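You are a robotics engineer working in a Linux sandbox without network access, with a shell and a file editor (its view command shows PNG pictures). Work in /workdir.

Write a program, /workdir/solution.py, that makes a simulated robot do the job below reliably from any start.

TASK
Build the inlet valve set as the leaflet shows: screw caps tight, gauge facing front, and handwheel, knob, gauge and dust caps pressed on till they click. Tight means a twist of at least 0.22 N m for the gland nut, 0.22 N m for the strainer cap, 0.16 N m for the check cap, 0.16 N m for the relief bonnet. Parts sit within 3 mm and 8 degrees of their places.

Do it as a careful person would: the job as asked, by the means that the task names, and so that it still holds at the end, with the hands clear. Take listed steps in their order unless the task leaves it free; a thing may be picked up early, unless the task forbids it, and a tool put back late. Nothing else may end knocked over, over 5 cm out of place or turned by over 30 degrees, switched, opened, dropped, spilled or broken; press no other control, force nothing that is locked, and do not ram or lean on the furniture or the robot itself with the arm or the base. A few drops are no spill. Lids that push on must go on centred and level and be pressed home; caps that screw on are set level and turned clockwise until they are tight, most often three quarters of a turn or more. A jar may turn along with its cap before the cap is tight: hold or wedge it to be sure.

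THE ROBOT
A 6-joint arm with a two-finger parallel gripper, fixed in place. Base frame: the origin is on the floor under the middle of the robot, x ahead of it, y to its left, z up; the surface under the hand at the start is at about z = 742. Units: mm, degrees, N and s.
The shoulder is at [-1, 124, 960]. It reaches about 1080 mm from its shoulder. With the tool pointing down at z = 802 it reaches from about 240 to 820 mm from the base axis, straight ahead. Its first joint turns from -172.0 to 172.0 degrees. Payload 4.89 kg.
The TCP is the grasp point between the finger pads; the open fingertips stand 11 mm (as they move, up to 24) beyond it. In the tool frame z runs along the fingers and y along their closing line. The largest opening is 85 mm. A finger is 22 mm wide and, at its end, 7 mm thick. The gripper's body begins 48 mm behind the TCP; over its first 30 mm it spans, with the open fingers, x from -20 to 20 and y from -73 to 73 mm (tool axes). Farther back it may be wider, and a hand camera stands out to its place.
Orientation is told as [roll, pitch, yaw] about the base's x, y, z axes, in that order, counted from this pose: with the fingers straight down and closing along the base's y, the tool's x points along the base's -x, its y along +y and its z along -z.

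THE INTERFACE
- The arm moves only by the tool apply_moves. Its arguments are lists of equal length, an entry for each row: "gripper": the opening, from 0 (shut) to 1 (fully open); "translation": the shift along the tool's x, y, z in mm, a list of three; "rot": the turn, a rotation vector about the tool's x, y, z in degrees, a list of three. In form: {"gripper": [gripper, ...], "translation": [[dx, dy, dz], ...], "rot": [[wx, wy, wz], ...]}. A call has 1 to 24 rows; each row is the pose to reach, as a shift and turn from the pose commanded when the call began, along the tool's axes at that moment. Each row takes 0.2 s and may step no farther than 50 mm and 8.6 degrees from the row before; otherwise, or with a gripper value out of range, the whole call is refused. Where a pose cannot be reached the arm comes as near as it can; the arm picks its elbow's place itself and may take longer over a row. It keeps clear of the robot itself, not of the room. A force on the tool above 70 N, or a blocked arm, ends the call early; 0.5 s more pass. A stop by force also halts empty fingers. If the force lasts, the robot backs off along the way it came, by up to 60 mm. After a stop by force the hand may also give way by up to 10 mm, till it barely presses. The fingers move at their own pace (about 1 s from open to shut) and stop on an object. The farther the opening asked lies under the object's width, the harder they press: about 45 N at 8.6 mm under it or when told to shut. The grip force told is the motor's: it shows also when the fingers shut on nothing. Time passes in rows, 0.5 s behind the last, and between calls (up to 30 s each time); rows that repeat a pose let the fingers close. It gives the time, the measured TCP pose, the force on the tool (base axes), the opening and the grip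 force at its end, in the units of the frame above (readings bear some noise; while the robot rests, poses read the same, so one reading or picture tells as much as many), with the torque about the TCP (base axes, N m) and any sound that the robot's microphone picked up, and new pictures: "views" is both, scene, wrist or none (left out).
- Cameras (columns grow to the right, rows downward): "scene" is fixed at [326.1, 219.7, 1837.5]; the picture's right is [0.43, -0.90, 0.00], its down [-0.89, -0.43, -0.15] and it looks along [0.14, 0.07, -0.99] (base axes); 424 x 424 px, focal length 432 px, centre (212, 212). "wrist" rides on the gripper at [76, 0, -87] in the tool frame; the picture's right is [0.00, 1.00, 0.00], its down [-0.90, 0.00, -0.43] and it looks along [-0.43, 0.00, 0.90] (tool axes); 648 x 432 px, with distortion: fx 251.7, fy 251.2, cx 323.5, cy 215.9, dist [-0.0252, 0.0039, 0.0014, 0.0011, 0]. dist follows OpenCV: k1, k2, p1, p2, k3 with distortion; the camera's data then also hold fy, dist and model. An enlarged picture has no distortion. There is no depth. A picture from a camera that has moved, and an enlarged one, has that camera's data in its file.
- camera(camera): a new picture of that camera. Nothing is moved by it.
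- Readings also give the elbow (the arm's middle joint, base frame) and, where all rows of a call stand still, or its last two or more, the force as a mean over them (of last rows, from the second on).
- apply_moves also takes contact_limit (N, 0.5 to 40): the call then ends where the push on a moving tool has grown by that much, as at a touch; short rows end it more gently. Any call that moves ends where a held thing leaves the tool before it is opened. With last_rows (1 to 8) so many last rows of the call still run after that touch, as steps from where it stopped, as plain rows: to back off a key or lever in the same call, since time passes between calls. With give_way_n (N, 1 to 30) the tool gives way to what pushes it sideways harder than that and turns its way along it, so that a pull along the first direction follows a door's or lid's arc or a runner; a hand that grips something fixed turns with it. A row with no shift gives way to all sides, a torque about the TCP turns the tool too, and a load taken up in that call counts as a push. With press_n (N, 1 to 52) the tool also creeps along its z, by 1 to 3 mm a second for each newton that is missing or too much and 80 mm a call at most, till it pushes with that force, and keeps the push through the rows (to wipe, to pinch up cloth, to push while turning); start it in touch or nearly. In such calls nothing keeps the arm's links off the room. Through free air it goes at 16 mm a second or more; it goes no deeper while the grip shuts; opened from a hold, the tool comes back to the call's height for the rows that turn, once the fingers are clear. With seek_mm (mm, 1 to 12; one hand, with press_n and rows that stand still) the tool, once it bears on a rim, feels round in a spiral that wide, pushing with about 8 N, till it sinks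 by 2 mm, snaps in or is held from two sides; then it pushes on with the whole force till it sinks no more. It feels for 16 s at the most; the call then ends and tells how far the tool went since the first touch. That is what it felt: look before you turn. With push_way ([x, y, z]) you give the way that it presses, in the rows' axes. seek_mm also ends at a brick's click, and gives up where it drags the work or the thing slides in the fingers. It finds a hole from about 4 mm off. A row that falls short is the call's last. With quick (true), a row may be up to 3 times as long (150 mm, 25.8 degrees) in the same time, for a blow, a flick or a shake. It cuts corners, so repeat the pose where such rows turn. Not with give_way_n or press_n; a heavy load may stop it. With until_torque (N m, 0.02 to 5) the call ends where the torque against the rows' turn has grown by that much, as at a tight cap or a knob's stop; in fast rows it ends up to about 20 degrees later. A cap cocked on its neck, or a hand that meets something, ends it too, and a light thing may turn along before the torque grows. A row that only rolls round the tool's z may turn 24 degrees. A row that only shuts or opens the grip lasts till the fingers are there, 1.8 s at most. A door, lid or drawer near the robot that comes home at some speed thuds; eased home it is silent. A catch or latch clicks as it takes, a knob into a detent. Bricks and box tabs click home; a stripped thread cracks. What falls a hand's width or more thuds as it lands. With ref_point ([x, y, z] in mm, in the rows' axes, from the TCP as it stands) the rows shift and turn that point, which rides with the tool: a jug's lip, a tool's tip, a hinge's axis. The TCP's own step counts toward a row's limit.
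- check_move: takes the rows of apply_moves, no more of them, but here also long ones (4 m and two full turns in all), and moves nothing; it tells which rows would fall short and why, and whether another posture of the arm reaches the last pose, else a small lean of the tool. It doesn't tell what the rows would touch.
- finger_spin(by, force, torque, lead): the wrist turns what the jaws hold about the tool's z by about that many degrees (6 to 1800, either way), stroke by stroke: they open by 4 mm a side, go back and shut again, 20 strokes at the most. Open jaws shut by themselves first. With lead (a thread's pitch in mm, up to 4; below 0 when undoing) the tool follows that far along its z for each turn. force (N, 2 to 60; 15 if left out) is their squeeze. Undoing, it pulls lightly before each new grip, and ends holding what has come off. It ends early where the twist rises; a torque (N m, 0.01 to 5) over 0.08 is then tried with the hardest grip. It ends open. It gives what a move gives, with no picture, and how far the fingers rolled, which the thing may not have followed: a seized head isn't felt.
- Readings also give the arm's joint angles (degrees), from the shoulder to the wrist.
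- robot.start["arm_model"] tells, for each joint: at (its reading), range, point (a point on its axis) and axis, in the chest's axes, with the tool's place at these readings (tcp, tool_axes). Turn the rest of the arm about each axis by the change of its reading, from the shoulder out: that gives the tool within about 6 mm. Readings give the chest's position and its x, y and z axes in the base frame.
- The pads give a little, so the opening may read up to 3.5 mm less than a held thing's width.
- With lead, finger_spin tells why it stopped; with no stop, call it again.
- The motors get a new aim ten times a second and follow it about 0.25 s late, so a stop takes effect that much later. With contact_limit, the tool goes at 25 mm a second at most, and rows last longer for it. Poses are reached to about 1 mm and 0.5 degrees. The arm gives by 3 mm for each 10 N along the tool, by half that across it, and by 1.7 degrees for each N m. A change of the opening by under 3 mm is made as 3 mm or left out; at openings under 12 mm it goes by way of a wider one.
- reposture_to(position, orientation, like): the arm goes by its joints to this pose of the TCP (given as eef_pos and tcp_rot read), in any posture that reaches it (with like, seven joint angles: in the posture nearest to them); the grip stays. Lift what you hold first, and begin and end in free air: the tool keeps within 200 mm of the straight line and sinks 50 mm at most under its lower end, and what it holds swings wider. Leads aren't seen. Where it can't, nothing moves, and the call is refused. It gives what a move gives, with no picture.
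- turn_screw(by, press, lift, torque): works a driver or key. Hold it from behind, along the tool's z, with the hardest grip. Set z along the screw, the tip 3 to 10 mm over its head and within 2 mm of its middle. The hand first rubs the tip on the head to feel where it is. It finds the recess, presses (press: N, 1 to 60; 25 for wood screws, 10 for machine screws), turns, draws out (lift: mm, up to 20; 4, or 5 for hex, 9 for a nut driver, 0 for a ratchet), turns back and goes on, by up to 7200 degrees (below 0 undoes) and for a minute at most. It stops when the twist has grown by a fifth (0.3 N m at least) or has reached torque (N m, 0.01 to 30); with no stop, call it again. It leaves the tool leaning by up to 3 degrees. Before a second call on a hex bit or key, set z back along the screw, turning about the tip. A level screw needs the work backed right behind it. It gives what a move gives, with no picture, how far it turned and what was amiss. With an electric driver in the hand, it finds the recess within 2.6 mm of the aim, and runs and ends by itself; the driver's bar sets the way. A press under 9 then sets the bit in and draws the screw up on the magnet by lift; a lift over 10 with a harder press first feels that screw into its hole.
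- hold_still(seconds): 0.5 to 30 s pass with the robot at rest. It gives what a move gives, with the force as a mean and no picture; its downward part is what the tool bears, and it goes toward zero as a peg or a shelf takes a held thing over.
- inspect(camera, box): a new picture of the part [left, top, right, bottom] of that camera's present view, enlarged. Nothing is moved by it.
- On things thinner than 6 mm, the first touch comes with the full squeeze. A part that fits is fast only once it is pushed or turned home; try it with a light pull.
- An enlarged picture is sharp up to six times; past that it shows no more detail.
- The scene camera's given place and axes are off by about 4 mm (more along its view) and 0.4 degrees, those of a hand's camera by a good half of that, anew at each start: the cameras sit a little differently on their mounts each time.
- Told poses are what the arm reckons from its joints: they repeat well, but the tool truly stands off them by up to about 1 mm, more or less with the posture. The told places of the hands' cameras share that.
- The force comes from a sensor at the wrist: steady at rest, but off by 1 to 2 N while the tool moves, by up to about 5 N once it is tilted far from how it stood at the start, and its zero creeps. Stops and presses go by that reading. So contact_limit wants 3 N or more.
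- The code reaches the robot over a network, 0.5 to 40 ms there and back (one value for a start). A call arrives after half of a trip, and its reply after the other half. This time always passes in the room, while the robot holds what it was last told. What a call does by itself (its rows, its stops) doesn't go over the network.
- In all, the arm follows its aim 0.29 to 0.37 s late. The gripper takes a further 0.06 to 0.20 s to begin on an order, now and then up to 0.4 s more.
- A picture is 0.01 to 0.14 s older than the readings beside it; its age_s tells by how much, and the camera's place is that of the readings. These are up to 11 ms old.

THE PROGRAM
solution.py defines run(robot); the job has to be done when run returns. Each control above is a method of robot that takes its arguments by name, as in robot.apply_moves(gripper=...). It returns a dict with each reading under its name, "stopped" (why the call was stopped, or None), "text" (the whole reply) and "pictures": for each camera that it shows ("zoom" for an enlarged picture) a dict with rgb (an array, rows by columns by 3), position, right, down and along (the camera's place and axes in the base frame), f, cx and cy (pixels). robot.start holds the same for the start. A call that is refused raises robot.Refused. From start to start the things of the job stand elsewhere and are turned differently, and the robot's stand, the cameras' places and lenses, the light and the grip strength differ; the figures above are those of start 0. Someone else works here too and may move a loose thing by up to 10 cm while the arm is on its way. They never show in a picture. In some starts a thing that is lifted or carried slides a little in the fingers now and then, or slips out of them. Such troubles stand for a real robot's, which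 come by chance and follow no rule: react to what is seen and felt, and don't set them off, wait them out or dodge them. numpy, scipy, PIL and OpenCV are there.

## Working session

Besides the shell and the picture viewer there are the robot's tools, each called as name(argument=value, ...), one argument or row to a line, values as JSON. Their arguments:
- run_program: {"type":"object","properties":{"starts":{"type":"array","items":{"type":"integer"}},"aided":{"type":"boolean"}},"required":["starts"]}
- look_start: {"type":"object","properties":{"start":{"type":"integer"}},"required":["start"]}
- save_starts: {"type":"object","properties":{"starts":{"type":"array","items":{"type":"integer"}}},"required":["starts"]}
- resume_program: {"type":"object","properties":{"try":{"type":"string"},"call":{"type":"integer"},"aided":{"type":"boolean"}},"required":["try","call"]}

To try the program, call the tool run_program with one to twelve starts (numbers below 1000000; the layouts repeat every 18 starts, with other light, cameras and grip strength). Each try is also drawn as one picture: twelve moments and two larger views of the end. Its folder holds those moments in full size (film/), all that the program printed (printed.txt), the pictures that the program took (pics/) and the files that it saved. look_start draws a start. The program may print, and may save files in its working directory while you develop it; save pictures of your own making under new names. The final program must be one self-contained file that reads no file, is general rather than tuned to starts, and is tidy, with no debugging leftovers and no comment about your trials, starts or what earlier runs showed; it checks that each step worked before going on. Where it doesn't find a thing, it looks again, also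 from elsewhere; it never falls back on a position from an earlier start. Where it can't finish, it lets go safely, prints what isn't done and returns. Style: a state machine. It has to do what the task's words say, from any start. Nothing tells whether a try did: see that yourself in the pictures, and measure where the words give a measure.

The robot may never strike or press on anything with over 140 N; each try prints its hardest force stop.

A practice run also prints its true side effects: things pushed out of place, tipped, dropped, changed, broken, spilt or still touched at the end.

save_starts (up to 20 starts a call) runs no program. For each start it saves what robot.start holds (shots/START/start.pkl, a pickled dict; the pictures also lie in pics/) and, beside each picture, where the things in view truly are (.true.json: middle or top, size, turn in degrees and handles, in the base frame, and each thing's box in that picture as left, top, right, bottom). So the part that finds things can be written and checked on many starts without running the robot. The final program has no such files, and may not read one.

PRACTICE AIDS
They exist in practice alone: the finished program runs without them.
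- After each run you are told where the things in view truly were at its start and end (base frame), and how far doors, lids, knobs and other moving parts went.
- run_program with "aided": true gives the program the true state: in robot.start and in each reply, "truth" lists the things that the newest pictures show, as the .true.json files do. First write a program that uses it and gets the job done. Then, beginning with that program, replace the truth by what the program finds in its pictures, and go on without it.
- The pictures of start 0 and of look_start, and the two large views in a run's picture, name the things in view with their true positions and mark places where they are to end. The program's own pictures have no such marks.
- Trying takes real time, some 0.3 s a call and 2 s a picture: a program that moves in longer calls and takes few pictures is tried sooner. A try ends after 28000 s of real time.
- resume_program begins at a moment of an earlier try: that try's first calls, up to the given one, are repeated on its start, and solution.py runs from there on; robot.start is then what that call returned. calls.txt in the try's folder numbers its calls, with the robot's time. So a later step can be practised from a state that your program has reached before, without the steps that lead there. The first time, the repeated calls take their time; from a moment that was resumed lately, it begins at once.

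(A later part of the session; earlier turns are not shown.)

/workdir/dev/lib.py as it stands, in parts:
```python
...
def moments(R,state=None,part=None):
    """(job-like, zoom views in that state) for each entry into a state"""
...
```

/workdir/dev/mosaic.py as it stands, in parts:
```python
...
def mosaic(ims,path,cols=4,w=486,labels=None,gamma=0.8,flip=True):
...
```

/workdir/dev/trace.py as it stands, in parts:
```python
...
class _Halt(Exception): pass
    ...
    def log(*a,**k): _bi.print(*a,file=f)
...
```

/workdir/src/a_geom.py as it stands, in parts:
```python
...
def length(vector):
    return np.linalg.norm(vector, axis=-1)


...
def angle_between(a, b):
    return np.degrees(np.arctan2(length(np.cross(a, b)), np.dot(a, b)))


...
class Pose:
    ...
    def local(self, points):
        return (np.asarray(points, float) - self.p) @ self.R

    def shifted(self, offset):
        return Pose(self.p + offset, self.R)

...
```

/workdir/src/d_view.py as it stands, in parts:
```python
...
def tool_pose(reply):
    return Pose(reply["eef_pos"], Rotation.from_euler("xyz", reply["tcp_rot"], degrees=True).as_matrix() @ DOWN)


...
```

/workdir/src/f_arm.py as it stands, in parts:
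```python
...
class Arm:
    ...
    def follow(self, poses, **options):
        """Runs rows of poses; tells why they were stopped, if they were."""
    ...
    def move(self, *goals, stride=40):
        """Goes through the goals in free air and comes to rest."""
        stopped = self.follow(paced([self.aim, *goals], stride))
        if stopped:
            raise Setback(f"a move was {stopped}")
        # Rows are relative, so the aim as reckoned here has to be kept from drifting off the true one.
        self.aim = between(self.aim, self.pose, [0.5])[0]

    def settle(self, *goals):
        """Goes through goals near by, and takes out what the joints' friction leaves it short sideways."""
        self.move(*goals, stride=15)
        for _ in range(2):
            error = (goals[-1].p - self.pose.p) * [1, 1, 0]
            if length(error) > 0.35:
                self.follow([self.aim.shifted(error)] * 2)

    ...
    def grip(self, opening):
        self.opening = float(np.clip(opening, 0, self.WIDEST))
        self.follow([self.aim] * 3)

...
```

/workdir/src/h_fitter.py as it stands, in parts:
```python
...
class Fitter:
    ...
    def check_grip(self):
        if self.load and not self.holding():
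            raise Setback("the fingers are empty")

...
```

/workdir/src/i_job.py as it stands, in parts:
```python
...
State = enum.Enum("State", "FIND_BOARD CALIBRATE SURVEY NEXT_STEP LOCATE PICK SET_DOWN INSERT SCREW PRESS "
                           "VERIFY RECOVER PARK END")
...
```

run_program(
  starts=[2,4,5,8,11,12,13,15],
  aided=true,
)

```text
start 2: the program ran to its end; ended at 1335 s after 629 calls; force stops 0; side effects: none; picture: runs/014_start2/film.png
truly, at the start (base frame, mm): seat bush middle [341.0, 452.0, 750.0], turned -120.0 degrees; tap spindle middle [339.0, 233.0, 768.0], turned -71.0 degrees; strainer basket middle [666.0, 202.0, 771.0], turned -162.0 degrees; fibre seal middle [452.0, 159.0, 766.0], turned -77.0 degrees; fibre seal middle [496.0, -36.0, 766.0], turned -77.0 degrees; check poppet middle [506.0, 341.0, 771.0], turned 92.0 degrees; check spring middle [475.0, 283.0, 768.0], turned -16.0 degrees; relief piston middle [458.0, -108.0, 780.0], turned -52.0 degrees; relief spring middle [432.0, -163.0, 759.0], turned 33.0 degrees; spring collar middle [665.0, -106.0, 767.0], turned -77.0 degrees; gland nut middle [389.0, 131.0, 768.0], turned -46.0 degrees; tap handwheel middle [545.0, 431.0, 761.0], turned -77.0 degrees; strainer cap middle [561.0, 363.0, 773.0], turned -77.0 degrees; check cap middle [474.0, 62.0, 773.0], turned -77.0 degrees; relief bonnet middle [515.0, -94.0, 772.0], turned 163.0 degrees; test knob middle [549.0, -275.0, 762.0], turned -77.0 degrees
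truly, at the end (base frame, mm): fibre seal middle [654.0, -33.0, 823.0], turned -122.0 degrees; gland nut middle [597.0, 224.0, 820.0], turned -56.0 degrees; tap handwheel middle [598.0, 224.0, 861.0], turned -77.0 degrees; strainer cap middle [612.0, 159.0, 824.0], turned -80.0 degrees; check cap middle [626.0, 95.0, 825.0], turned -72.0 degrees; relief bonnet middle [640.0, 31.0, 838.0], turned 63.0 degrees; test knob middle [640.0, 31.0, 869.0], turned -77.0 degrees; pressure gauge middle [654.0, -34.0, 850.0], turned -77.0 degrees; dust cap middle [560.0, 182.0, 805.0], turned -143.0 degrees; dust cap middle [602.0, -12.0, 805.0], turned -80.0 degrees; valve body middle [614.0, 92.0, 787.0], turned -78.0 degrees; valve kit board middle [567.0, 82.0, 757.0], turned -77.0 degrees; valve set leaflet middle [903.0, 30.0, 875.0], turned -80.0 degrees
seat bush, INSERT: the part slipped out of the fingers
The valve set is built.

start 4: the program ran to its end; ended at 1417 s after 653 calls; force stops 0; side effects: none; picture: runs/014_start4/film.png
truly, at the start (base frame, mm): seat bush middle [361.0, 509.0, 754.0], turned -96.0 degrees; tap spindle middle [485.0, 516.0, 772.0], turned -36.0 degrees; strainer basket middle [550.0, 552.0, 763.0], turned 68.0 degrees; fibre seal middle [531.0, 390.0, 757.0], turned -53.0 degrees; fibre seal middle [651.0, 229.0, 757.0], turned -53.0 degrees; check poppet middle [530.0, 329.0, 763.0], turned -87.0 degrees; check spring middle [509.0, 473.0, 760.0], turned -169.0 degrees; relief piston middle [740.0, -45.0, 760.0], turned -166.0 degrees; relief spring middle [744.0, 198.0, 762.0], turned 161.0 degrees; spring collar middle [834.0, 235.0, 759.0], turned -53.0 degrees; gland nut middle [431.0, 371.0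, 754.0], turned 18.0 degrees; tap handwheel middle [505.0, 676.0, 753.0], turned -53.0 degrees; strainer cap middle [547.0, 619.0, 764.0], turned -53.0 degrees; check cap middle [603.0, 289.0, 765.0], turned -134.0 degrees; relief bonnet middle [880.0, 61.0, 760.0], turned -53.0 degrees; test knob middle [798.0, 33.0, 754.0], turned -53.0 degrees
truly, at the end (base frame, mm): fibre seal middle [794.0, 297.0, 814.0], turned -53.0 degrees; gland nut middle [637.0, 509.0, 812.0], turned 14.0 degrees; tap handwheel middle [637.0, 509.0, 853.0], turned -53.0 degrees; strainer cap middle [676.0, 456.0, 816.0], turned -122.0 degrees; check cap middle [716.0, 403.0, 817.0], turned -132.0 degrees; relief bonnet middle [755.0, 350.0, 830.0], turned 60.0 degrees; test knob middle [755.0, 350.0, 861.0], turned -53.0 degrees; pressure gauge middle [794.0, 297.0, 842.0], turned -53.0 degrees; dust cap middle [620.0, 455.0, 797.0], turned -38.0 degrees; dust cap middle [738.0, 296.0, 797.0], turned -53.0 degrees; valve body middle [706.0, 395.0, 779.0], turned -53.0 degrees; valve kit board middle [668.0, 366.0, 749.0], turned -53.0 degrees; valve set leaflet middle [939.0, 511.0, 867.0], turned -48.0 degrees
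The valve set is built.

start 5: the program ran to its end; ended at 1349 s after 621 calls; force stops 0; side effects: none; picture: runs/014_start5/film.png
truly, at the start (base frame, mm): seat bush middle [419.0, 267.0, 756.0], turned 145.0 degrees; tap spindle middle [216.0, 397.0, 762.0], turned 1.0 degrees; strainer basket middle [386.0, 441.0, 765.0], turned 166.0 degrees; fibre seal middle [381.0, 385.0, 760.0], turned -38.0 degrees; fibre seal middle [538.0, 262.0, 760.0], turned -38.0 degrees; check poppet middle [415.0, 355.0, 765.0], turned 151.0 degrees; check spring middle [418.0, 414.0, 762.0], turned -42.0 degrees; relief piston middle [655.0, 93.0, 774.0], turned 126.0 degrees; relief spring middle [503.0, 236.0, 765.0], turned -64.0 degrees; spring collar middle [713.0, 316.0, 761.0], turned -38.0 degrees; gland nut middle [102.0, 492.0, 756.0], turned 143.0 degrees; tap handwheel middle [279.0, 653.0, 755.0], turned -38.0 degrees; strainer cap middle [334.0, 610.0, 767.0], turned -38.0 degrees; check cap middle [459.0, 323.0, 767.0], turned -38.0 degrees; relief bonnet middle [759.0, 192.0, 766.0], turned -35.0 degrees; test knob middle [725.0, 93.0, 756.0], turned -2.0 degrees
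truly, at the end (base frame, mm): fibre seal middle [659.0, 365.0, 817.0], turned -37.0 degrees; gland nut middle [451.0, 527.0, 814.0], turned 161.0 degrees; tap handwheel middle [450.0, 527.0, 855.0], turned -38.0 degrees; strainer cap middle [503.0, 486.0, 818.0], turned -39.0 degrees; check cap middle [555.0, 446.0, 819.0], turned -33.0 degrees; relief bonnet middle [607.0, 406.0, 832.0], turned -135.0 degrees; test knob middle [607.0, 406.0, 863.0], turned -7.0 degrees; pressure gauge middle [659.0, 365.0, 844.0], turned -38.0 degrees; dust cap middle [449.0, 470.0, 799.0], turned -23.0 degrees; dust cap middle [605.0, 349.0, 799.0], turned -38.0 degrees; valve body middle [548.0, 436.0, 781.0], turned -38.0 degrees; valve kit board middle [518.0, 398.0, 751.0], turned -38.0 degrees; valve set leaflet middle [699.0, 680.0, 869.0], turned -39.0 degrees
The valve set is built.

start 8: the program ran to its end; ended at 1658 s after 755 calls; force stops 0; side effects: none; picture: runs/014_start8/film.png
truly, at the start (base frame, mm): seat bush middle [261.0, 430.0, 751.0], turned -3.0 degrees; tap spindle middle [226.0, 664.0, 740.0], turned 176.0 degrees; strainer basket middle [622.0, 398.0, 760.0], turned -77.0 degrees; fibre seal middle [354.0, 341.0, 754.0], turned -53.0 degrees; fibre seal middle [475.0, 182.0, 754.0], turned -53.0 degrees; check poppet middle [129.0, 547.0, 748.0], turned 86.0 degrees; check spring middle [429.0, 331.0, 757.0], turned 93.0 degrees; relief piston middle [425.0, 110.0, 757.0], turned -45.0 degrees; relief spring middle [625.0, 53.0, 759.0], turned -146.0 degrees; spring collar middle [658.0, 190.0, 756.0], turned -53.0 degrees; gland nut middle [180.0, 506.0, 757.0], turned 171.0 degrees; tap handwheel middle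 [324.0, 627.0, 750.0], turned -53.0 degrees; strainer cap middle [376.0, 552.0, 761.0], turned 8.0 degrees; check cap middle [414.0, 262.0, 762.0], turned -53.0 degrees; relief bonnet middle [388.0, 169.0, 756.0], turned -143.0 degrees; test knob middle [624.0, -13.0, 751.0], turned -53.0 degrees
truly, at the end (base frame, mm): fibre seal middle [618.0, 252.0, 812.0], turned -55.0 degrees; gland nut middle [458.0, 461.0, 809.0], turned 168.0 degrees; tap handwheel middle [459.0, 461.0, 850.0], turned -52.0 degrees; strainer cap middle [498.0, 409.0, 813.0], turned 0.0 degrees; check cap middle [538.0, 356.0, 814.0], turned -46.0 degrees; relief bonnet middle [578.0, 304.0, 827.0], turned 112.0 degrees; test knob middle [578.0, 304.0, 858.0], turned -53.0 degrees; pressure gauge middle [618.0, 251.0, 839.0], turned -52.0 degrees; dust cap middle [441.0, 407.0, 794.0], turned -171.0 degrees; dust cap middle [562.0, 250.0, 794.0], turned -53.0 degrees; valve body middle [529.0, 349.0, 776.0], turned -53.0 degrees; valve kit board middle [490.0, 319.0, 746.0], turned -53.0 degrees; valve set leaflet middle [807.0, 452.0, 864.0], turned -55.0 degrees
strainer basket, PICK: the part has moved
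filter seal, INSERT: the part doesn't go in
pressure gauge, INSERT: the part doesn't go in
pressure gauge, INSERT: the part doesn't go in
The valve set is built.

start 11: the program ran to its end; ended at 1391 s after 676 calls; force stops 0; side effects: none; picture: runs/014_start11/film.png
truly, at the start (base frame, mm): seat bush middle [363.0, 256.0, 748.0], turned -43.0 degrees; tap spindle middle [96.0, 476.0, 778.0], turned 138.0 degrees; strainer basket middle [357.0, 444.0, 769.0], turned 9.0 degrees; fibre seal middle [353.0, 366.0, 763.0], turned -36.0 degrees; fibre seal middle [516.0, 249.0, 763.0], turned -36.0 degrees; check poppet middle [270.0, 550.0, 769.0], turned -140.0 degrees; check spring middle [511.0, 517.0, 766.0], turned 153.0 degrees; relief piston middle [775.0, 20.0, 747.0], turned -122.0 degrees; relief spring middle [472.0, 254.0, 768.0], turned -85.0 degrees; spring collar middle [689.0, 309.0, 765.0], turned -36.0 degrees; gland nut middle [157.0, 448.0, 766.0], turned -124.0 degrees; tap handwheel middle [242.0, 630.0, 759.0], turned -36.0 degrees; strainer cap middle [299.0, 589.0, 770.0], turned -36.0 degrees; check cap middle [435.0, 307.0, 771.0], turned -36.0 degrees; relief bonnet middle [735.0, 261.0, 769.0], turned -59.0 degrees; test knob middle [717.0, 119.0, 760.0], turned -72.0 degrees
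truly, at the end (base frame, mm): fibre seal middle [633.0, 356.0, 820.0], turned -6.0 degrees; gland nut middle [419.0, 511.0, 817.0], turned -135.0 degrees; tap handwheel middle [419.0, 511.0, 859.0], turned -36.0 degrees; strainer cap middle [472.0, 472.0, 822.0], turned -37.0 degrees; check cap middle [526.0, 433.0, 823.0], turned -30.0 degrees; relief bonnet middle [580.0, 395.0, 835.0], turned 0.0 degrees; test knob middle [580.0, 395.0, 866.0], turned -67.0 degrees; pressure gauge middle [633.0, 356.0, 847.0], turned -35.0 degrees; dust cap middle [419.0, 454.0, 803.0], turned -4.0 degrees; dust cap middle [579.0, 338.0, 803.0], turned 82.0 degrees; valve body middle [519.0, 424.0, 785.0], turned -36.0 degrees; valve kit board middle [490.0, 384.0, 755.0], turned -36.0 degrees; valve set leaflet middle [717.0, 633.0, 872.0], turned -37.0 degrees
seat bush, PICK: the part has moved
The valve set is built.

start 12: the program ran to its end; ended at 1437 s after 661 calls; force stops 0; side effects: none; picture: runs/014_start12/film.png
truly, at the start (base frame, mm): seat bush middle [130.0, 616.0, 759.0], turned -4.0 degrees; tap spindle middle [234.0, 406.0, 765.0], turned -124.0 degrees; strainer basket middle [451.0, 637.0, 768.0], turned -49.0 degrees; fibre seal middle [328.0, 448.0, 763.0], turned -33.0 degrees; fibre seal middle [497.0, 340.0, 763.0], turned -33.0 degrees; check poppet middle [37.0, 502.0, 747.0], turned 143.0 degrees; check spring middle [391.0, 448.0, 765.0], turned 92.0 degrees; relief piston middle [625.0, 118.0, 747.0], turned 150.0 degrees; relief spring middle [734.0, 267.0, 768.0], turned -100.0 degrees; spring collar middle [666.0, 409.0, 764.0], turned -33.0 degrees; gland nut middle [173.0, 496.0, 766.0], turned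 -142.0 degrees; tap handwheel middle [203.0, 706.0, 758.0], turned -33.0 degrees; strainer cap middle [262.0, 669.0, 770.0], turned -33.0 degrees; check cap middle [413.0, 394.0, 771.0], turned -33.0 degrees; relief bonnet middle [484.0, 209.0, 757.0], turned -117.0 degrees; test knob middle [703.0, 207.0, 759.0], turned -33.0 degrees
truly, at the end (base frame, mm): fibre seal middle [607.0, 453.0, 820.0], turned -33.0 degrees; gland nut middle [386.0, 596.0, 817.0], turned -158.0 degrees; tap handwheel middle [386.0, 596.0, 858.0], turned -32.0 degrees; strainer cap middle [442.0, 560.0, 821.0], turned -35.0 degrees; check cap middle [497.0, 525.0, 823.0], turned -28.0 degrees; relief bonnet middle [553.0, 489.0, 835.0], turned -28.0 degrees; test knob middle [553.0, 489.0, 866.0], turned -62.0 degrees; pressure gauge middle [608.0, 453.0, 847.0], turned -32.0 degrees; dust cap middle [389.0, 539.0, 802.0], turned -18.0 degrees; dust cap middle [555.0, 432.0, 802.0], turned 4.0 degrees; valve body middle [491.0, 515.0, 784.0], turned -33.0 degrees; valve kit board middle [464.0, 474.0, 754.0], turned -33.0 degrees; valve set leaflet middle [681.0, 710.0, 872.0], turned -38.0 degrees
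filter seal, INSERT: the part doesn't go in
The valve set is built.

start 13: the program ran to its end; ended at 1931 s after 964 calls; force stops 0; side effects: none; picture: runs/014_start13/film.png
truly, at the start (base frame, mm): seat bush middle [342.0, 337.0, 759.0], turned 75.0 degrees; tap spindle middle [224.0, 501.0, 747.0], turned 20.0 degrees; strainer basket middle [631.0, 390.0, 768.0], turned 87.0 degrees; fibre seal middle [448.0, 245.0, 762.0], turned -59.0 degrees; fibre seal middle [550.0, 73.0, 762.0], turned -59.0 degrees; check poppet middle [341.0, 238.0, 756.0], turned 53.0 degrees; check spring middle [549.0, 219.0, 765.0], turned 31.0 degrees; relief piston middle [470.0, -17.0, 746.0], turned -66.0 degrees; relief spring middle [552.0, -105.0, 746.0], turned 122.0 degrees; spring collar middle [733.0, 60.0, 764.0], turned -59.0 degrees; gland nut middle [268.0, 374.0, 759.0], turned 84.0 degrees; tap handwheel middle [451.0, 532.0, 758.0], turned -59.0 degrees; strainer cap middle [487.0, 472.0, 769.0], turned -59.0 degrees; check cap middle [485.0, 168.0, 770.0], turned 86.0 degrees; relief bonnet middle [711.0, -9.0, 768.0], turned -145.0 degrees; test knob middle [676.0, -137.0, 759.0], turned -59.0 degrees
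truly, at the end (base frame, mm): fibre seal middle [700.0, 126.0, 819.0], turned -51.0 degrees; gland nut middle [565.0, 352.0, 816.0], turned 69.0 degrees; tap handwheel middle [564.0, 352.0, 858.0], turned -60.0 degrees; strainer cap middle [599.0, 295.0, 821.0], turned -61.0 degrees; check cap middle [632.0, 238.0, 822.0], turned 88.0 degrees; relief bonnet middle [666.0, 182.0, 834.0], turned -133.0 degrees; test knob middle [666.0, 182.0, 865.0], turned -60.0 degrees; pressure gauge middle [700.0, 125.0, 846.0], turned -55.0 degrees; dust cap middle [542.0, 300.0, 802.0], turned -44.0 degrees; dust cap middle [644.0, 130.0, 802.0], turned -118.0 degrees; valve body middle [622.0, 232.0, 784.0], turned -59.0 degrees; valve kit board middle [581.0, 208.0, 754.0], turned -59.0 degrees; valve set leaflet middle [806.0, 435.0, 871.0], turned -59.0 degrees
relief piston, PICK: a pose is out of reach
relief piston, PICK: a pose is out of reach
relief piston, PICK: a pose is out of reach
relief piston, PICK: a pose is out of reach
relief piston, PICK: a pose is out of reach
relief piston, PICK: a pose is out of reach
check cap, INSERT: the part slipped out of the fingers
The valve set is built.

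start 15: the program ran to its end; ended at 1623 s after 781 calls; force stops 0; side effects: none; picture: runs/014_start15/film.png
truly, at the start (base frame, mm): seat bush middle [248.0, 557.0, 766.0], turned -169.0 degrees; tap spindle middle [179.0, 540.0, 784.0], turned 176.0 degrees; strainer basket middle [375.0, 509.0, 775.0], turned 21.0 degrees; fibre seal middle [365.0, 440.0, 770.0], turned -44.0 degrees; fibre seal middle [508.0, 300.0, 770.0], turned -44.0 degrees; check poppet middle [204.0, 730.0, 756.0], turned -137.0 degrees; check spring middle [394.0, 621.0, 772.0], turned -44.0 degrees; relief piston middle [416.0, 253.0, 772.0], turned -175.0 degrees; relief spring middle [650.0, 309.0, 775.0], turned -130.0 degrees; spring collar middle [688.0, 334.0, 771.0], turned -44.0 degrees; gland nut middle [336.0, 347.0, 767.0], turned -2.0 degrees; tap handwheel middle [294.0, 719.0, 765.0], turned -44.0 degrees; strainer cap middle [358.0, 655.0, 777.0], turned -162.0 degrees; check cap middle [396.0, 392.0, 778.0], turned 113.0 degrees; relief bonnet middle [529.0, 231.0, 776.0], turned 170.0 degrees; test knob middle [683.0, 129.0, 766.0], turned -44.0 degrees
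truly, at the end (base frame, mm): fibre seal middle [639.0, 390.0, 827.0], turned -44.0 degrees; gland nut middle [450.0, 574.0, 824.0], turned -6.0 degrees; tap handwheel middle [451.0, 575.0, 865.0], turned -44.0 degrees; strainer cap middle [497.0, 528.0, 828.0], turned -169.0 degrees; check cap middle [545.0, 481.0, 830.0], turned 117.0 degrees; relief bonnet middle [592.0, 435.0, 842.0], turned 128.0 degrees; test knob middle [592.0, 435.0, 873.0], turned -44.0 degrees; pressure gauge middle [639.0, 389.0, 854.0], turned -44.0 degrees; dust cap middle [442.0, 518.0, 809.0], turned -89.0 degrees; dust cap middle [583.0, 379.0, 809.0], turned -44.0 degrees; valve body middle [536.0, 473.0, 791.0], turned -44.0 degrees; valve kit board middle [503.0, 438.0, 761.0], turned -44.0 degrees; valve set leaflet middle [725.0, 652.0, 879.0], turned -37.0 degrees
check poppet, PICK: the fingers met something on their way down
check poppet, PICK: the fingers met something on their way down
The valve set is built.
```

```bash
cd /workdir; ./tr 014_start8 "== INSERT filter" "== VERIFY" 150 | head -32; echo ......; ./tr 014_start8 "== INSERT pressure" "== VERIFY" 150 | head -24
```

```text
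== INSERT filter seal #245 t=391 
 # 246 -66.0 15.5 121.6 37.3 F -0.6 0.1 0.5 gap 30.4 44.2 
 fit measure_load 247 d 0.09 0.03 0.19 rot -0. 0.1 0. 0.49
 fit measure_load 247 d -0.03 0.02 0.38 rot 0. 0.2 -0. 0.51
 fit measure_load 247 d -0.79 0.0 1.46 rot -0. -2.8 0. 0.45
 fit measure_load 247 d 0.86 0.07 -0.95 rot -0. 2.6 -0. 0.48
 fit measure_load 247 d -0.86 -0.0 1.64 rot -0. -2.2 0. 0.46
 fit measure_load 247 d -1.15 -0.05 2.88 rot -0. -11.7 0. 0.31
 fit measure_load 247 d -0.53 0.04 4.07 rot 0.1 8.6 0. 0.33
 fit measure_stack 248 d 0.3 -0.12 0.0 rot 0. 0. 0. 0.62
 fit measure_target 248 d -0.05 0.18 0.0 rot 0. 0. 0. 0.74
 # 249 -65.2 0.1 109.9 37.3 F -0.4 0.6 0.1 gap 30.4 43.8 
 # 250 cl5 -65.4 0.2 105.0 37.3 F -0.6 0.1 0.5 gap 30.4 43.8 TOUCH
 # 251 cl8 -65.2 0.7 103.7 37.3 F -0.6 0.3 0.4 gap 30.4 44.0 TOUCH
 # 252 press_n: 12 seek_mm: 4 -66.6 -2.7 97.4 37.5 F 11.8 1.2 6.7 gap 30.4 43.9 the tool went since the first touch: -3.6 -1.0 -6.3
 # 253 -66.8 -2.6 97.4 37.4 F 9.4 1.4 7.2 gap 30.4 43.4 
 # 254 cl8 -66.8 -2.6 97.3 37.4 F -0.4 0.7 1.4 gap 30.4 43.6 TOUCH
 # 255 press_n: 12 seek_mm: 4 -64.2 -0.1 94.1 38.0 F -0.6 0.4 2.0 gap 30.4 43.3 stopped: stopped in row 6: it sank and bears again or is held from two
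 # 256 cl8 -64.2 -0.1 94.1 38.0 F -0.5 1.1 1.5 gap 30.4 43.2 TOUCH
filter seal INSERT: the part doesnt go in
== RECOVER filter seal #256 t=430 
 # 257 hold_ seconds: 2 -64.2 -0.1 94.1 38.0 F -0.5 1.0 0.8 gap 30.4 44.0 
 # 258 cl20 -64.0 -0.3 113.4 38.0 F -1.1 0.3 -0.2 gap 30.4 44.1 
== INSERT filter seal #258 t=435 
 # 259 -66.3 16.3 121.1 37.4 F -1.6 -0.3 0.3 gap 30.4 43.8 
 fit measure_load 260 d -0.41 0.06 0.03 rot -0. 0. 0. 0.53
 fit measure_load 260 d -0.39 0.06 -0.0 rot -0. 0.4 0. 0.53
 fit measure_load 260 d -0.75 0.05 0.52 rot 0. -0.5 -0. 0.53
 fit measure_load 260 d 1.68 0.11 0.47 rot -0. 11.3 -0. 0.32
 fit measure_load 260 d -0.24 0.07 4.75 rot -0. 1.2 0. 0.33
 fit measure_load 260 d -1.54 -0.04 2.79 rot -0. -10.9 0. 0.37
 fit measure_load 260 d 0.76 -0.0 3.35 rot 0. 13.2 0. 0.31
......
== INSERT pressure gauge #641 t=1410 
 # 642 158.2 0.3 155.3 -52.8 F -1.1 -0.6 -0.7 gap 22.0 36.6 
 fit measure_load 643 d -0.32 -0.12 -0.03 rot 0.1 0. 0. 0.30
 fit measure_load 643 d -0.9 -0.22 -0.51 rot 0.2 -0.4 -0. 0.34
 fit measure_load 643 d -9.36 -0.24 -1.35 rot 0.2 -9.2 -0. 0.34
 fit measure_load 643 d 2.96 -0.5 -0.78 rot 0.4 3.3 0. 0.36
 fit measure_load 643 d -3.66 -0.41 6.61 rot 0.1 -3.9 0. 0.57
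 fit measure_load 643 d -9.81 -0.41 5.86 rot 0.1 -10.2 -0. 0.62
 fit measure_load 643 d 0.05 -0.29 6.07 rot -0. -0.3 -0. 0.53
 fit measure_stack 644 d 0.81 0.57 0.0 rot 0. 0. 0. 0.53
 # 645 136.6 0.7 150.6 -52.7 F -0.7 -0.2 -0.5 gap 22.0 37.1 
 # 646 136.7 0.6 150.7 -52.7 F -0.7 0.1 -0.6 gap 22.0 36.3 
 # 647 135.2 1.1 151.1 -52.7 F -0.8 -0.3 -0.9 gap 22.0 36.3 
 # 648 cl5 135.0 1.1 148.2 -52.7 F -0.5 -0.5 0.6 gap 22.0 36.6 TOUCH
 # 649 cl8 135.1 1.2 148.2 -52.7 F -0.7 -0.5 1.5 gap 22.0 36.8 TOUCH
 # 650 press_n: 12 seek_mm: 4 135.9 0.1 142.5 -52.8 F 2.9 1.8 6.2 gap 22.0 36.5 the tool went since the first touch: -0.5 -1.2 -5.5
 # 651 135.9 0.2 142.5 -52.8 F 1.8 1.3 6.3 gap 22.0 36.5 
 # 652 cl8 135.6 0.1 142.6 -52.8 F 0.7 -0.7 1.1 gap 22.0 37.0 TOUCH
 # 653 press_n: 12 seek_mm: 4 136.9 1.7 141.9 -53.3 F -0.6 -4.0 7.3 gap 22.0 36.3 the tool went since the first touch: 2.1 -0.3 -0.7
 # 654 136.9 1.7 141.9 -53.3 F -0.3 -3.9 7.1 gap 22.0 36.6 
 # 655 cl8 137.0 1.5 141.9 -53.3 F -0.1 -0.1 0.3 gap 22.0 36.3 TOUCH
pressure gauge INSERT: the part doesnt go in
== RECOVER pressure gauge #655 t=1462 
 # 656 hold_ seconds: 2 136.7 2.2 142.0 -53.3 F -0.9 -1.4 0.0 gap 22.0 36.7 
```

```bash
cd /workdir && cat > dev/t_hand.py <<'EOF'
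from dev.lib import *
import os
for run in sorted(os.path.basename(d) for a in sys.argv[1:] for d in glob.glob('/workdir/runs/'+a+'*')):
    R=Run(run); out=[]
    for j in moments(R):
        if j.state not in('INSERT','SET_DOWN') or not j.ns: continue
        r=R.by[j.ns[0]][3]; tool=tool_pose(r); pose=tool@j.held; c=pose(j.part.shape.middle)
        T=[t for n in j.ns for t in R.by[n][3].get('truth') or [] if t['name']==TRUE.get(j.part.name,j.part.name) and length(c-t['centre'])<30]
        if not T: continue
        d=(T[0]['centre']-c)@tool.R; dt=min(T[0]['tilt'],180-T[0]['tilt'])-min(angle_between(pose.axis,Z),angle_between(pose.axis,-Z))
        if length(d)>1.7 or abs(dt)>2: out.append('%s #%d %s %.0f'%(j.part.name,j.ns[0],np.round(d,1),dt))
    print(run,'; '.join(out))
EOF
./py dev/t_hand.py 012 014; cat > /tmp/t.py <<'EOF'
from dev.lib import *
import os
E={}
for d in glob.glob('runs/014*'):
    R=Run(os.path.basename(d))
    for n in R.notes:
        if n[0]=='settle':
            e=[length((n[3]-R.by[k][3]['eef_pos'])[:2]) for k in range(n[1]+1,n[2]+1)]
            e=[x for x in e if x<4]
            E.setdefault('first',[]).append(e[0]); E.setdefault('last',[]).append(e[-1])
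            for a,b in zip(e,e[1:]): E.setdefault(min(round(a/.25)*.25,1.5),[]).append(b)
for k in sorted(E,key=str): print(k,len(E[k]),np.percentile(E[k],[25,50,75,90,100]))
EOF
./py /tmp/t.py
```

```text
012_start0 
012_start1 check spring #236 [-1.3  0.4 -1. ] -0; handwheel #442 [0.4 1.  1.5] -0
014_start11 
014_start12 check poppet #112 [-0.5  0.2 -0.2] 2
014_start13 seat bush #66 [-1.4  0.8 -1. ] -1; relief spring #552 [-1.   0.2  0.1] 3; test knob #834 [-0.4  0.2  4.2] -0
014_start15 strainer basket #91 [-1.6 -0.5 -0.6] -0; filter seal #388 [-1.1 -0.5 -1.8] 1; relief spring #460 [-0.1 -0.5 -2. ] 0
014_start2 strainer basket #138 [-0.2  0.1 -3.3] 1; check poppet #163 [-0.   0.1  2.7] -0
014_start4 strainer cap #388 [-0.2 -0.3 -0.4] 3
014_start5 check spring #260 [-1.3 -0.   1.1] 1; test knob #496 [-0.6 -0.2  1.9] -0
014_start8 filter seal #281 [0.2 0.8 0.9] 3
0.25 32 [0.36 0.44 0.74 0.93 1.04]
0.5 228 [0.45 0.6  0.8  0.96 1.21]
0.75 104 [0.43 0.56 0.71 0.89 1.16]
1.0 35 [0.42 0.54 0.67 0.78 0.95]
1.25 2 [0.51 0.58 0.64 0.68 0.71]
1.5 4 [0.41 0.52 0.62 0.67 0.71]
first 378 [0.26 0.38 0.56 0.75 1.71]
last 378 [0.24 0.34 0.63 0.84 1.21]
```

```bash
cd /workdir && for r in runs/012* runs/014*; do r=$(basename $r); echo -n "$r: "; ./tr $r "== INSERT filter" "== VERIFY" 150 | grep -E "cl[58]|seek|== INS" | sed -E 's/ press_n: 12 seek_mm: 4/ seek/' | awk '/==/{printf " || "} !/==/{printf "%s(%s %s %s F %s %s %s) ",$3,$4,$5,$6,$9,$10,$11}' | cut -c1-520; done; for r in runs/014*; do r=$(basename $r); echo -n "$r: "; ./tr $r "== FIND" "== PARK" | awk '/== INSERT/{n=$3" "$4} /cl8/{printf "%s; ",n}' | sed 's/filter seal; //g'; echo; done; ./tr 014_start2 "== INSERT seat" "== INSERT strainer" 130 | grep -v -E "measure_load|presence" | sed -n '1,9p;/LOCATE strainer/,$p'
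```

```text
012_start0:  || cl5(-66.0 -0.4 93.2 F 0.6 0.3 15.3) 
012_start1:  || cl5(-65.7 -0.8 88.7 F -0.3 0.2 1.5) 
014_start11:  || cl5(-66.4 -0.0 103.8 F 0.4 0.2 0.4) cl8(-66.5 0.2 102.9 F 0.5 0.2 0.2) seek(-66.4 0.6 89.5 F 0.3 -0.6 0.7) 
014_start12:  || cl5(-66.0 -0.8 104.6 F 0.5 0.3 0.7) cl8(-66.1 -0.3 103.2 F 0.6 0.0 0.8) seek(-62.4 0.1 96.9 F -4.6 5.0 6.3) cl8(-62.6 -0.2 96.6 F 0.3 0.5 0.8) seek(-63.8 1.5 95.1 F -0.4 -0.5 1.2) cl8(-64.0 1.6 95.0 F 0.1 0.5 1.1)  || cl5(-65.8 -0.5 101.3 F 0.5 0.6 1.2) cl8(-65.6 -0.3 100.8 F 0.5 0.1 0.5) seek(-64.1 0.9 89.9 F -0.4 0.0 1.5)  || cl5(-65.4 0.5 98.9 F 0.6 0.3 0.6) cl8(-65.4 0.8 98.5 F 0.8 0.3 1.0) seek(-66.0 -1.1 91.7 F -0.1 0.5 1.7) 
014_start13:  || cl5(-66.2 -0.9 103.1 F -0.7 -0.4 -0.3) cl8(-66.3 -0.2 102.4 F -0.7 -0.5 0.0) seek(-67.7 -2.4 96.6 F 3.3 -4.3 5.5) cl8(-67.7 -1.6 95.8 F -0.3 -0.3 -0.3) seek(-65.7 -2.6 90.2 F 7.6 2.8 8.4) 
014_start15:  || cl5(-66.2 0.2 103.4 F 0.1 0.0 0.5) cl8(-66.0 0.9 92.8 F 0.6 0.8 6.2)  || cl5(-65.6 0.4 98.8 F 0.3 -0.2 -0.1) cl8(-66.0 0.5 93.4 F 0.3 -0.1 6.7) seek(-64.2 -2.8 89.9 F -0.6 0.9 0.8) 
014_start2:  || cl5(-64.9 0.8 104.4 F -0.4 -0.8 0.2) cl8(-65.4 0.2 91.4 F -0.8 -1.5 3.2) 
014_start4:  || cl5(-66.2 -0.5 104.3 F 0.1 -0.2 0.5) cl8(-66.1 -0.0 103.0 F 0.1 0.3 1.7) seek(-65.5 -2.3 97.1 F 4.7 -1.4 8.5) cl8(-65.7 -2.2 94.9 F 0.3 -0.6 13.6) seek(-65.7 3.2 92.7 F -0.8 -0.9 -1.1)  || cl5(-66.1 -0.9 101.5 F 0.3 0.6 0.7) cl8(-65.4 -0.4 100.5 F 1.8 1.4 -0.1) seek(-68.5 0.4 90.2 F -0.2 -0.4 1.1)  || cl5(-65.7 -0.5 105.9 F -0.4 -0.2 -0.2) cl8(-65.7 0.0 106.0 F -0.3 -0.1 0.1) seek(-66.5 3.3 90.7 F -0.3 -0.8 1.2) 
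014_start5:  || cl5(-65.1 0.4 105.0 F 0.4 -1.1 -0.2) cl8(-65.1 0.7 103.9 F 0.3 -0.3 0.8) seek(-64.2 -0.4 97.4 F -0.3 -0.1 1.3) cl8(-64.1 -0.2 97.3 F 0.3 0.0 1.7) seek(-63.7 -0.3 92.2 F -1.4 4.2 8.5)  || cl5(-66.1 0.7 102.5 F 0.9 -0.1 1.3) cl8(-65.7 0.2 102.2 F 0.6 -0.9 1.1) seek(-66.9 -0.8 96.4 F -0.1 -0.6 1.9) cl8(-66.9 -0.7 96.3 F 0.6 -0.5 1.1) seek(-65.3 -2.5 90.6 F 0.3 -0.2 1.4) 
014_start8:  || cl5(-65.4 0.2 105.0 F -0.6 0.1 0.5) cl8(-65.2 0.7 103.7 F -0.6 0.3 0.4) seek(-66.6 -2.7 97.4 F 11.8 1.2 6.7) cl8(-66.8 -2.6 97.3 F -0.4 0.7 1.4) seek(-64.2 -0.1 94.1 F -0.6 0.4 2.0) cl8(-64.2 -0.1 94.1 F -0.5 1.1 1.5)  || cl5(-65.5 0.2 99.5 F -1.1 0.2 1.2) cl8(-65.4 0.5 99.1 F -1.1 0.3 1.1) seek(-65.2 -3.2 93.4 F 7.7 5.0 6.9)  || cl5(-65.7 -0.6 99.1 F -0.8 0.1 1.2) cl8(-65.7 -0.6 99.0 F -0.5 0.4 1.5) seek(-68.1 -1.0 91.7 F -1.2 -0.3 2.8) 
014_start11: 
014_start12: check poppet; 
014_start13: pressure gauge; pressure gauge; 
014_start15: strainer cap; handwheel #637; 
014_start2: handwheel #491; blue dust; 
014_start4: strainer cap; strainer cap; 
014_start5: 
014_start8: pressure gauge; pressure gauge; pressure gauge; pressure gauge; pressure gauge; pressure gauge; pressure gauge; 
== INSERT seat bush #64 t=106 
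 # 65 -193.4 -125.6 75.9 -4.0 F 0.0 -0.9 -0.2 gap 11.2 0.0 stopped: stopped in row 18: the held thing left the tool; the commanded
seat bush INSERT: the part slipped out of the fingers
== RECOVER seat bush #65 t=110 
 # 66 hold_ seconds: 2 -193.5 -125.5 75.9 -4.1 F 0.1 -0.8 -0.4 gap 11.2 0.1 
 # 67 -193.5 -125.3 80.9 -4.1 F -0.2 -0.4 -0.5 gap 11.2 0.0 
== SURVEY seat bush #67 t=114 
 # 68 263.5 -165.4 328.6 12.5 F -0.4 -0.4 0.2 gap 0.0 29.4 
 # 75 -17.0 -175.7 329.8 12.4 F -0.6 -0.8 0.0 gap 0.0 29.0 
== LOCATE strainer basket #126 t=204 -94.7 63. 1. ax 0. 0. 90.
 # 127 -145.1 73.5 153.3 12.6 F -0.3 -0.6 -0.1 gap 32.0 0.0 
 # 129 -44.7 73.0 152.8 12.6 F -0.5 -0.6 -0.2 gap 32.0 0.0 
 cands 128 130 1.88 -95.1 62.9 -0.2 ax 0. 0. 90. | 1.88 -95.1 62.9 -0.2 ax 0. 0. 90. | 1.84 -95.1 62.9 33.8 ax -0. -0. -90.
== PICK strainer basket #130 t=210 -95.1 62.9 -0.2 ax 0. 0. 90.
 # 131 -95.4 63.2 70.2 12.6 F -0.3 -0.3 0.0 gap 34.8 0.1 
 fit pick 132 d 0.05 0.18 -0.02 rot 0. 0. 0. 0.73
 mark 2.00
 # 133 -95.2 62.9 63.3 12.6 F -1.1 -0.1 -0.2 gap 35.2 0.2 
 # 134 cl5 -95.4 63.4 45.6 12.6 F -0.3 -0.3 0.1 gap 35.2 0.0 
 # 135 -95.3 63.5 45.6 12.6 F -0.5 -0.4 0.5 gap 18.8 40.6 
 # 136 cl12 -95.2 63.4 55.4 12.6 F -0.2 0.0 -0.6 gap 18.8 40.9 
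== INSERT strainer basket #136 t=220 
```

```bash
cd /workdir && for r in 014_start4 014_start5 014_start15 014_start2 012_start0; do ./tr $r "== INSERT filter" "== NEXT" 150 | grep -E "== (PICK|NEXT|VERIFY)" | cut -d' ' -f2,7- | tr '\n' ';'; echo; done; cat > /tmp/t.py <<'EOF'
from dev.lib import *
ims=[]
R=Run('014_start4')
for st,k,idx in (('PICK',0,[0]),('INSERT',0,[0,1]),('VERIFY',0,[0]),('VERIFY',1,[0]),('VERIFY',2,[0])):
    V=list(moments(R,st,'filter seal'))[k].get(); ims+=[V[i].rgb[(slice(100,380),slice(120,540)) if st=='VERIFY' else slice(None)] for i in idx]
mosaic(ims,'/tmp/m.png',3,420,None,0.7,True)
EOF
./py /tmp/t.py
```

```text
VERIFY -66. 3.1 68.2 ax 0.7 1.4 88.5;PICK -66.6 1.1 68.5 ax-1.8 -2.3 87.1;VERIFY -68.2 0.4 65.8 ax-0.1 0.6 89.4;PICK -68. 0.1 65.6 ax-0. 0.4 89.6;VERIFY -66.5 3.7 65.8 ax-0.2 -0.1 89.8;NEXT_STEP -66. -0.2 65.6 ax-0.1 -0. 89.9;
VERIFY -63.7 -0.3 67.4 ax-0.1 -0.2 89.8;PICK -64. -0.4 68.3 ax-2.5 2.4 86.5;VERIFY -65.6 -2.6 66.2 ax 0.8 0.1 89.2;NEXT_STEP -65.7 -1.8 66.1 ax-0.2 0.6 89.4;
VERIFY -65.9 1.3 68.2 ax 0. -0.4 89.6;PICK -65.9 1.4 68.5 ax 0.6 -1.1 88.8;VERIFY -64.6 -1.7 65.6 ax 0.6 -0.7 89.1;NEXT_STEP -64.9 -1.1 66.2 ax 0. 0.6 89.4;
VERIFY -65.4 -0.4 65.9 ax 0. 0.1 89.9;NEXT_STEP -65.2 -0.3 65.7 ax-0. 0.1 89.9;
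VERIFY -65.9 -0.1 68.3 ax-0.2 -0.5 89.5;NEXT_STEP -65.9 -0.1 65.8 ax-0.1 -0.4 89.6;
```

View /tmp/m.png

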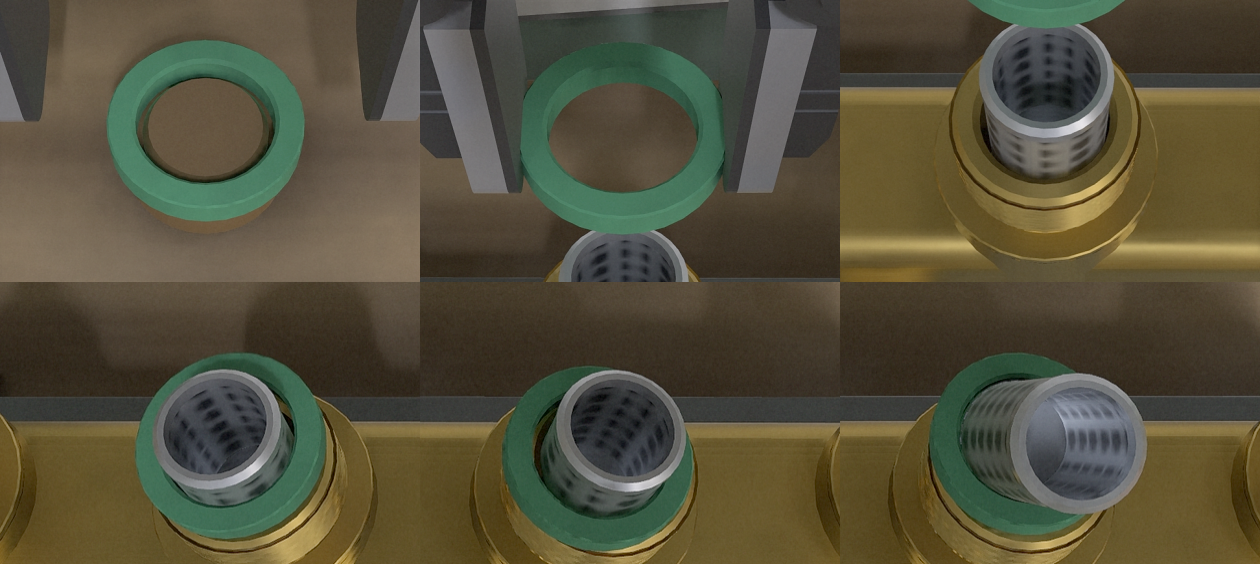

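```bash
cd /workdir && ./py - <<'EOF'
from dev.edit import *
sub('f_','''        for _ in range(2):
            error = (goals[-1].p - self.pose.p) * [1, 1, 0]
            if length(error) > 0.35:''','''        for _ in range(3):
            error = (goals[-1].p - self.pose.p) * [1, 1, 0]
            if length(error) > 0.65:''')
EOF
cat > /tmp/hook.py <<'EOF'
def _HOOK(job,st):
    name=job.part.name; arm=job.arm
    if st is State.LOCATE and name not in('strainer basket','filter seal'): return State.NEXT_STEP
    if st is State.INSERT and name=='filter seal':
        def lower(level,allowance):
            top=arm.aim
            def profile(tag):
                f0=arm.force; out=[]
                for k in range(16):
                    arm.follow([arm.aim.shifted(-1.5*Z)]*2); f=(arm.force-f0)@job.body.R
                    out.append('%.1f:%.0f/%.0f/%.0f'%(job.body.local(arm.pose.p)[2],*f))
                    if f[2]>7: break
                log('EXP',tag,arm.gap,' '.join(out))
            arm.grip(28); profile('light'); arm.settle(top); job.check_grip()
            arm.grip(22); profile('hard'); arm.move(arm.pose)
            log('EXP release at',job.body.local(arm.pose.p))
        job.lower=lower
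    if st in(State.NEXT_STEP,State.PICK,State.RECOVER) and name=='filter seal' and 'lower' in vars(job):
        log('EXP end',job.part.pose and job.body.local(job.part.pose.p)); raise _Halt
EOF
./build hook=/tmp/hook.py
```

```text
(no output)
```

run_program(
  starts=[4,5,12],
  aided=true,
)

```text
start 4: the program ran to its end; ended at 171 s after 113 calls; force stops 0; side effects: none; picture: runs/015_start4/film.png
truly, at the start (base frame, mm): seat bush middle [361.0, 509.0, 754.0], turned -96.0 degrees; tap spindle middle [485.0, 516.0, 772.0], turned -36.0 degrees; strainer basket middle [550.0, 552.0, 763.0], turned 68.0 degrees; fibre seal middle [531.0, 390.0, 757.0], turned -53.0 degrees; fibre seal middle [651.0, 229.0, 757.0], turned -53.0 degrees; check poppet middle [530.0, 329.0, 763.0], turned -87.0 degrees; check spring middle [509.0, 473.0, 760.0], turned -169.0 degrees; relief piston middle [740.0, -45.0, 760.0], turned -166.0 degrees; relief spring middle [744.0, 198.0, 762.0], turned 161.0 degrees; spring collar middle [834.0, 235.0, 759.0], turned -53.0 degrees; gland nut middle [431.0, 371.0, 754.0], turned 18.0 degrees; tap handwheel middle [505.0, 676.0, 753.0], turned -53.0 degrees; strainer cap middle [547.0, 619.0, 764.0], turned -53.0 degrees; check cap middle [603.0, 289.0, 765.0], turned -134.0 degrees; relief bonnet middle [880.0, 61.0, 760.0], turned -53.0 degrees; test knob middle [798.0, 33.0, 754.0], turned -53.0 degrees
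truly, at the end (base frame, mm): seat bush middle [361.0, 509.0, 754.0], turned -96.0 degrees; tap spindle middle [485.0, 516.0, 772.0], turned -36.0 degrees; strainer basket middle [676.0, 454.0, 811.0], turned 68.0 degrees; fibre seal middle [677.0, 455.0, 828.0], turned -53.0 degrees; fibre seal middle [651.0, 229.0, 757.0], turned -53.0 degrees; check spring middle [509.0, 473.0, 760.0], turned -169.0 degrees; relief piston middle [740.0, -45.0, 760.0], turned -166.0 degrees; relief spring middle [744.0, 198.0, 762.0], turned 161.0 degrees; spring collar middle [834.0, 235.0, 759.0], turned -53.0 degrees; gland nut middle [431.0, 371.0, 754.0], turned 18.0 degrees; tap handwheel middle [505.0, 676.0, 753.0], turned -53.0 degrees; strainer cap middle [547.0, 619.0, 764.0], turned -53.0 degrees; check cap middle [603.0, 289.0, 765.0], turned -134.0 degrees; relief bonnet middle [880.0, 61.0, 760.0], turned -53.0 degrees; test knob middle [798.0, 33.0, 754.0], turned -53.0 degrees; pressure gauge middle [918.0, 123.0, 788.0], turned -53.0 degrees

start 5: the program ran to its end; ended at 170 s after 114 calls; force stops 0; side effects: none; picture: runs/015_start5/film.png
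truly, at the start (base frame, mm): seat bush middle [419.0, 267.0, 756.0], turned 145.0 degrees; tap spindle middle [216.0, 397.0, 762.0], turned 1.0 degrees; strainer basket middle [386.0, 441.0, 765.0], turned 166.0 degrees; fibre seal middle [381.0, 385.0, 760.0], turned -38.0 degrees; fibre seal middle [538.0, 262.0, 760.0], turned -38.0 degrees; check poppet middle [415.0, 355.0, 765.0], turned 151.0 degrees; check spring middle [418.0, 414.0, 762.0], turned -42.0 degrees; relief piston middle [655.0, 93.0, 774.0], turned 126.0 degrees; relief spring middle [503.0, 236.0, 765.0], turned -64.0 degrees; spring collar middle [713.0, 316.0, 761.0], turned -38.0 degrees; gland nut middle [102.0, 492.0, 756.0], turned 143.0 degrees; tap handwheel middle [279.0, 653.0, 755.0], turned -38.0 degrees; strainer cap middle [334.0, 610.0, 767.0], turned -38.0 degrees; check cap middle [459.0, 323.0, 767.0], turned -38.0 degrees; relief bonnet middle [759.0, 192.0, 766.0], turned -35.0 degrees; test knob middle [725.0, 93.0, 756.0], turned -2.0 degrees
truly, at the end (base frame, mm): tap spindle middle [216.0, 397.0, 762.0], turned 1.0 degrees; strainer basket middle [502.0, 486.0, 813.0], turned 121.0 degrees; fibre seal middle [502.0, 486.0, 830.0], turned -37.0 degrees; fibre seal middle [538.0, 262.0, 760.0], turned -38.0 degrees; check poppet middle [462.0, 386.0, 765.0], turned 150.0 degrees; check spring middle [418.0, 414.0, 762.0], turned -42.0 degrees; relief piston middle [655.0, 93.0, 774.0], turned 126.0 degrees; relief spring middle [503.0, 236.0, 765.0], turned -64.0 degrees; spring collar middle [713.0, 316.0, 761.0], turned -38.0 degrees; gland nut middle [102.0, 492.0, 756.0], turned 143.0 degrees; tap handwheel middle [279.0, 653.0, 755.0], turned -38.0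 degrees; strainer cap middle [334.0, 610.0, 767.0], turned -38.0 degrees; check cap middle [459.0, 323.0, 767.0], turned -38.0 degrees; relief bonnet middle [759.0, 192.0, 766.0], turned -35.0 degrees; test knob middle [725.0, 93.0, 756.0], turned -2.0 degrees; pressure gauge middle [824.0, 230.0, 791.0], turned -38.0 degrees

start 12: the program ran to its end; ended at 167 s after 113 calls; force stops 0; side effects: none; picture: runs/015_start12/film.png
truly, at the start (base frame, mm): seat bush middle [130.0, 616.0, 759.0], turned -4.0 degrees; tap spindle middle [234.0, 406.0, 765.0], turned -124.0 degrees; strainer basket middle [451.0, 637.0, 768.0], turned -49.0 degrees; fibre seal middle [328.0, 448.0, 763.0], turned -33.0 degrees; fibre seal middle [497.0, 340.0, 763.0], turned -33.0 degrees; check poppet middle [37.0, 502.0, 747.0], turned 143.0 degrees; check spring middle [391.0, 448.0, 765.0], turned 92.0 degrees; relief piston middle [625.0, 118.0, 747.0], turned 150.0 degrees; relief spring middle [734.0, 267.0, 768.0], turned -100.0 degrees; spring collar middle [666.0, 409.0, 764.0], turned -33.0 degrees; gland nut middle [173.0, 496.0, 766.0], turned -142.0 degrees; tap handwheel middle [203.0, 706.0, 758.0], turned -33.0 degrees; strainer cap middle [262.0, 669.0, 770.0], turned -33.0 degrees; check cap middle [413.0, 394.0, 771.0], turned -33.0 degrees; relief bonnet middle [484.0, 209.0, 757.0], turned -117.0 degrees; test knob middle [703.0, 207.0, 759.0], turned -33.0 degrees
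truly, at the end (base frame, mm): seat bush middle [130.0, 616.0, 759.0], turned -4.0 degrees; tap spindle middle [234.0, 406.0, 765.0], turned -124.0 degrees; strainer basket middle [441.0, 560.0, 816.0], turned -49.0 degrees; fibre seal middle [442.0, 560.0, 833.0], turned -33.0 degrees; fibre seal middle [497.0, 340.0, 763.0], turned -33.0 degrees; check poppet middle [37.0, 502.0, 747.0], turned 143.0 degrees; check spring middle [391.0, 448.0, 765.0], turned 92.0 degrees; relief piston middle [625.0, 118.0, 747.0], turned 150.0 degrees; relief spring middle [734.0, 267.0, 768.0], turned -100.0 degrees; spring collar middle [666.0, 409.0, 764.0], turned -33.0 degrees; tap handwheel middle [203.0, 706.0, 758.0], turned -33.0 degrees; strainer cap middle [262.0, 669.0, 770.0], turned -33.0 degrees; check cap middle [413.0, 394.0, 771.0], turned -33.0 degrees; relief bonnet middle [484.0, 209.0, 757.0], turned -117.0 degrees; test knob middle [703.0, 207.0, 759.0], turned -33.0 degrees; pressure gauge middle [784.0, 333.0, 794.0], turned -33.0 degrees
```

```bash
cd /workdir; grep -h EXP runs/015*/trace.txt | sed 's/-0\b/0/g; s,:0/0/0,,g'
```

```text
EXP light 30.4 109.6 107.7 106.7 105.1:0/0/2 105.1:0/-1/5 104.4:0/-1/6 103.9:0/-1/8
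EXP hard 30.4 109.1:0/0/1 108.1:0/0/1 106.0:0/0/1 105.2:0/0/2 105.2:-1/-1/6 104.8:-1/-1/7 104.1:0/-1/8
EXP release at [-65.5   0.5 104.1]
EXP end [-65.4   0.6  79.1]
EXP light 30.4 108.0:1/1/0 107.1 104.9:0/0/-1 104.7:0/1/1 104.7:0/0/4 103.4:0/0/6 103.4:0/-1/8
EXP hard 30.4 108.1:0/-1/0 107.3:0/-1/0 105.2:0/-1/0 104.8:0/-1/1 104.7:0/-1/4 103.5:-1/-1/6 103.5:0/1/8
EXP release at [-65.3   0.9 103.5]
EXP end [-65.4   0.6  79.3]
EXP light 30.4 107.6 106.7 104.8 104.3:0/0/2 104.3:0/-1/5 103.0:0/0/6 103.0:0/-2/9
EXP hard 30.4 107.6:-1/0/0 106.5:-1/0/0 104.7:-1/0/0 104.2:-1/0/2 104.2:-1/0/5 102.7:-1/0/7
EXP release at [-66.2   1.6 102.7]
EXP end [-66.1   0.4  79.2]
```

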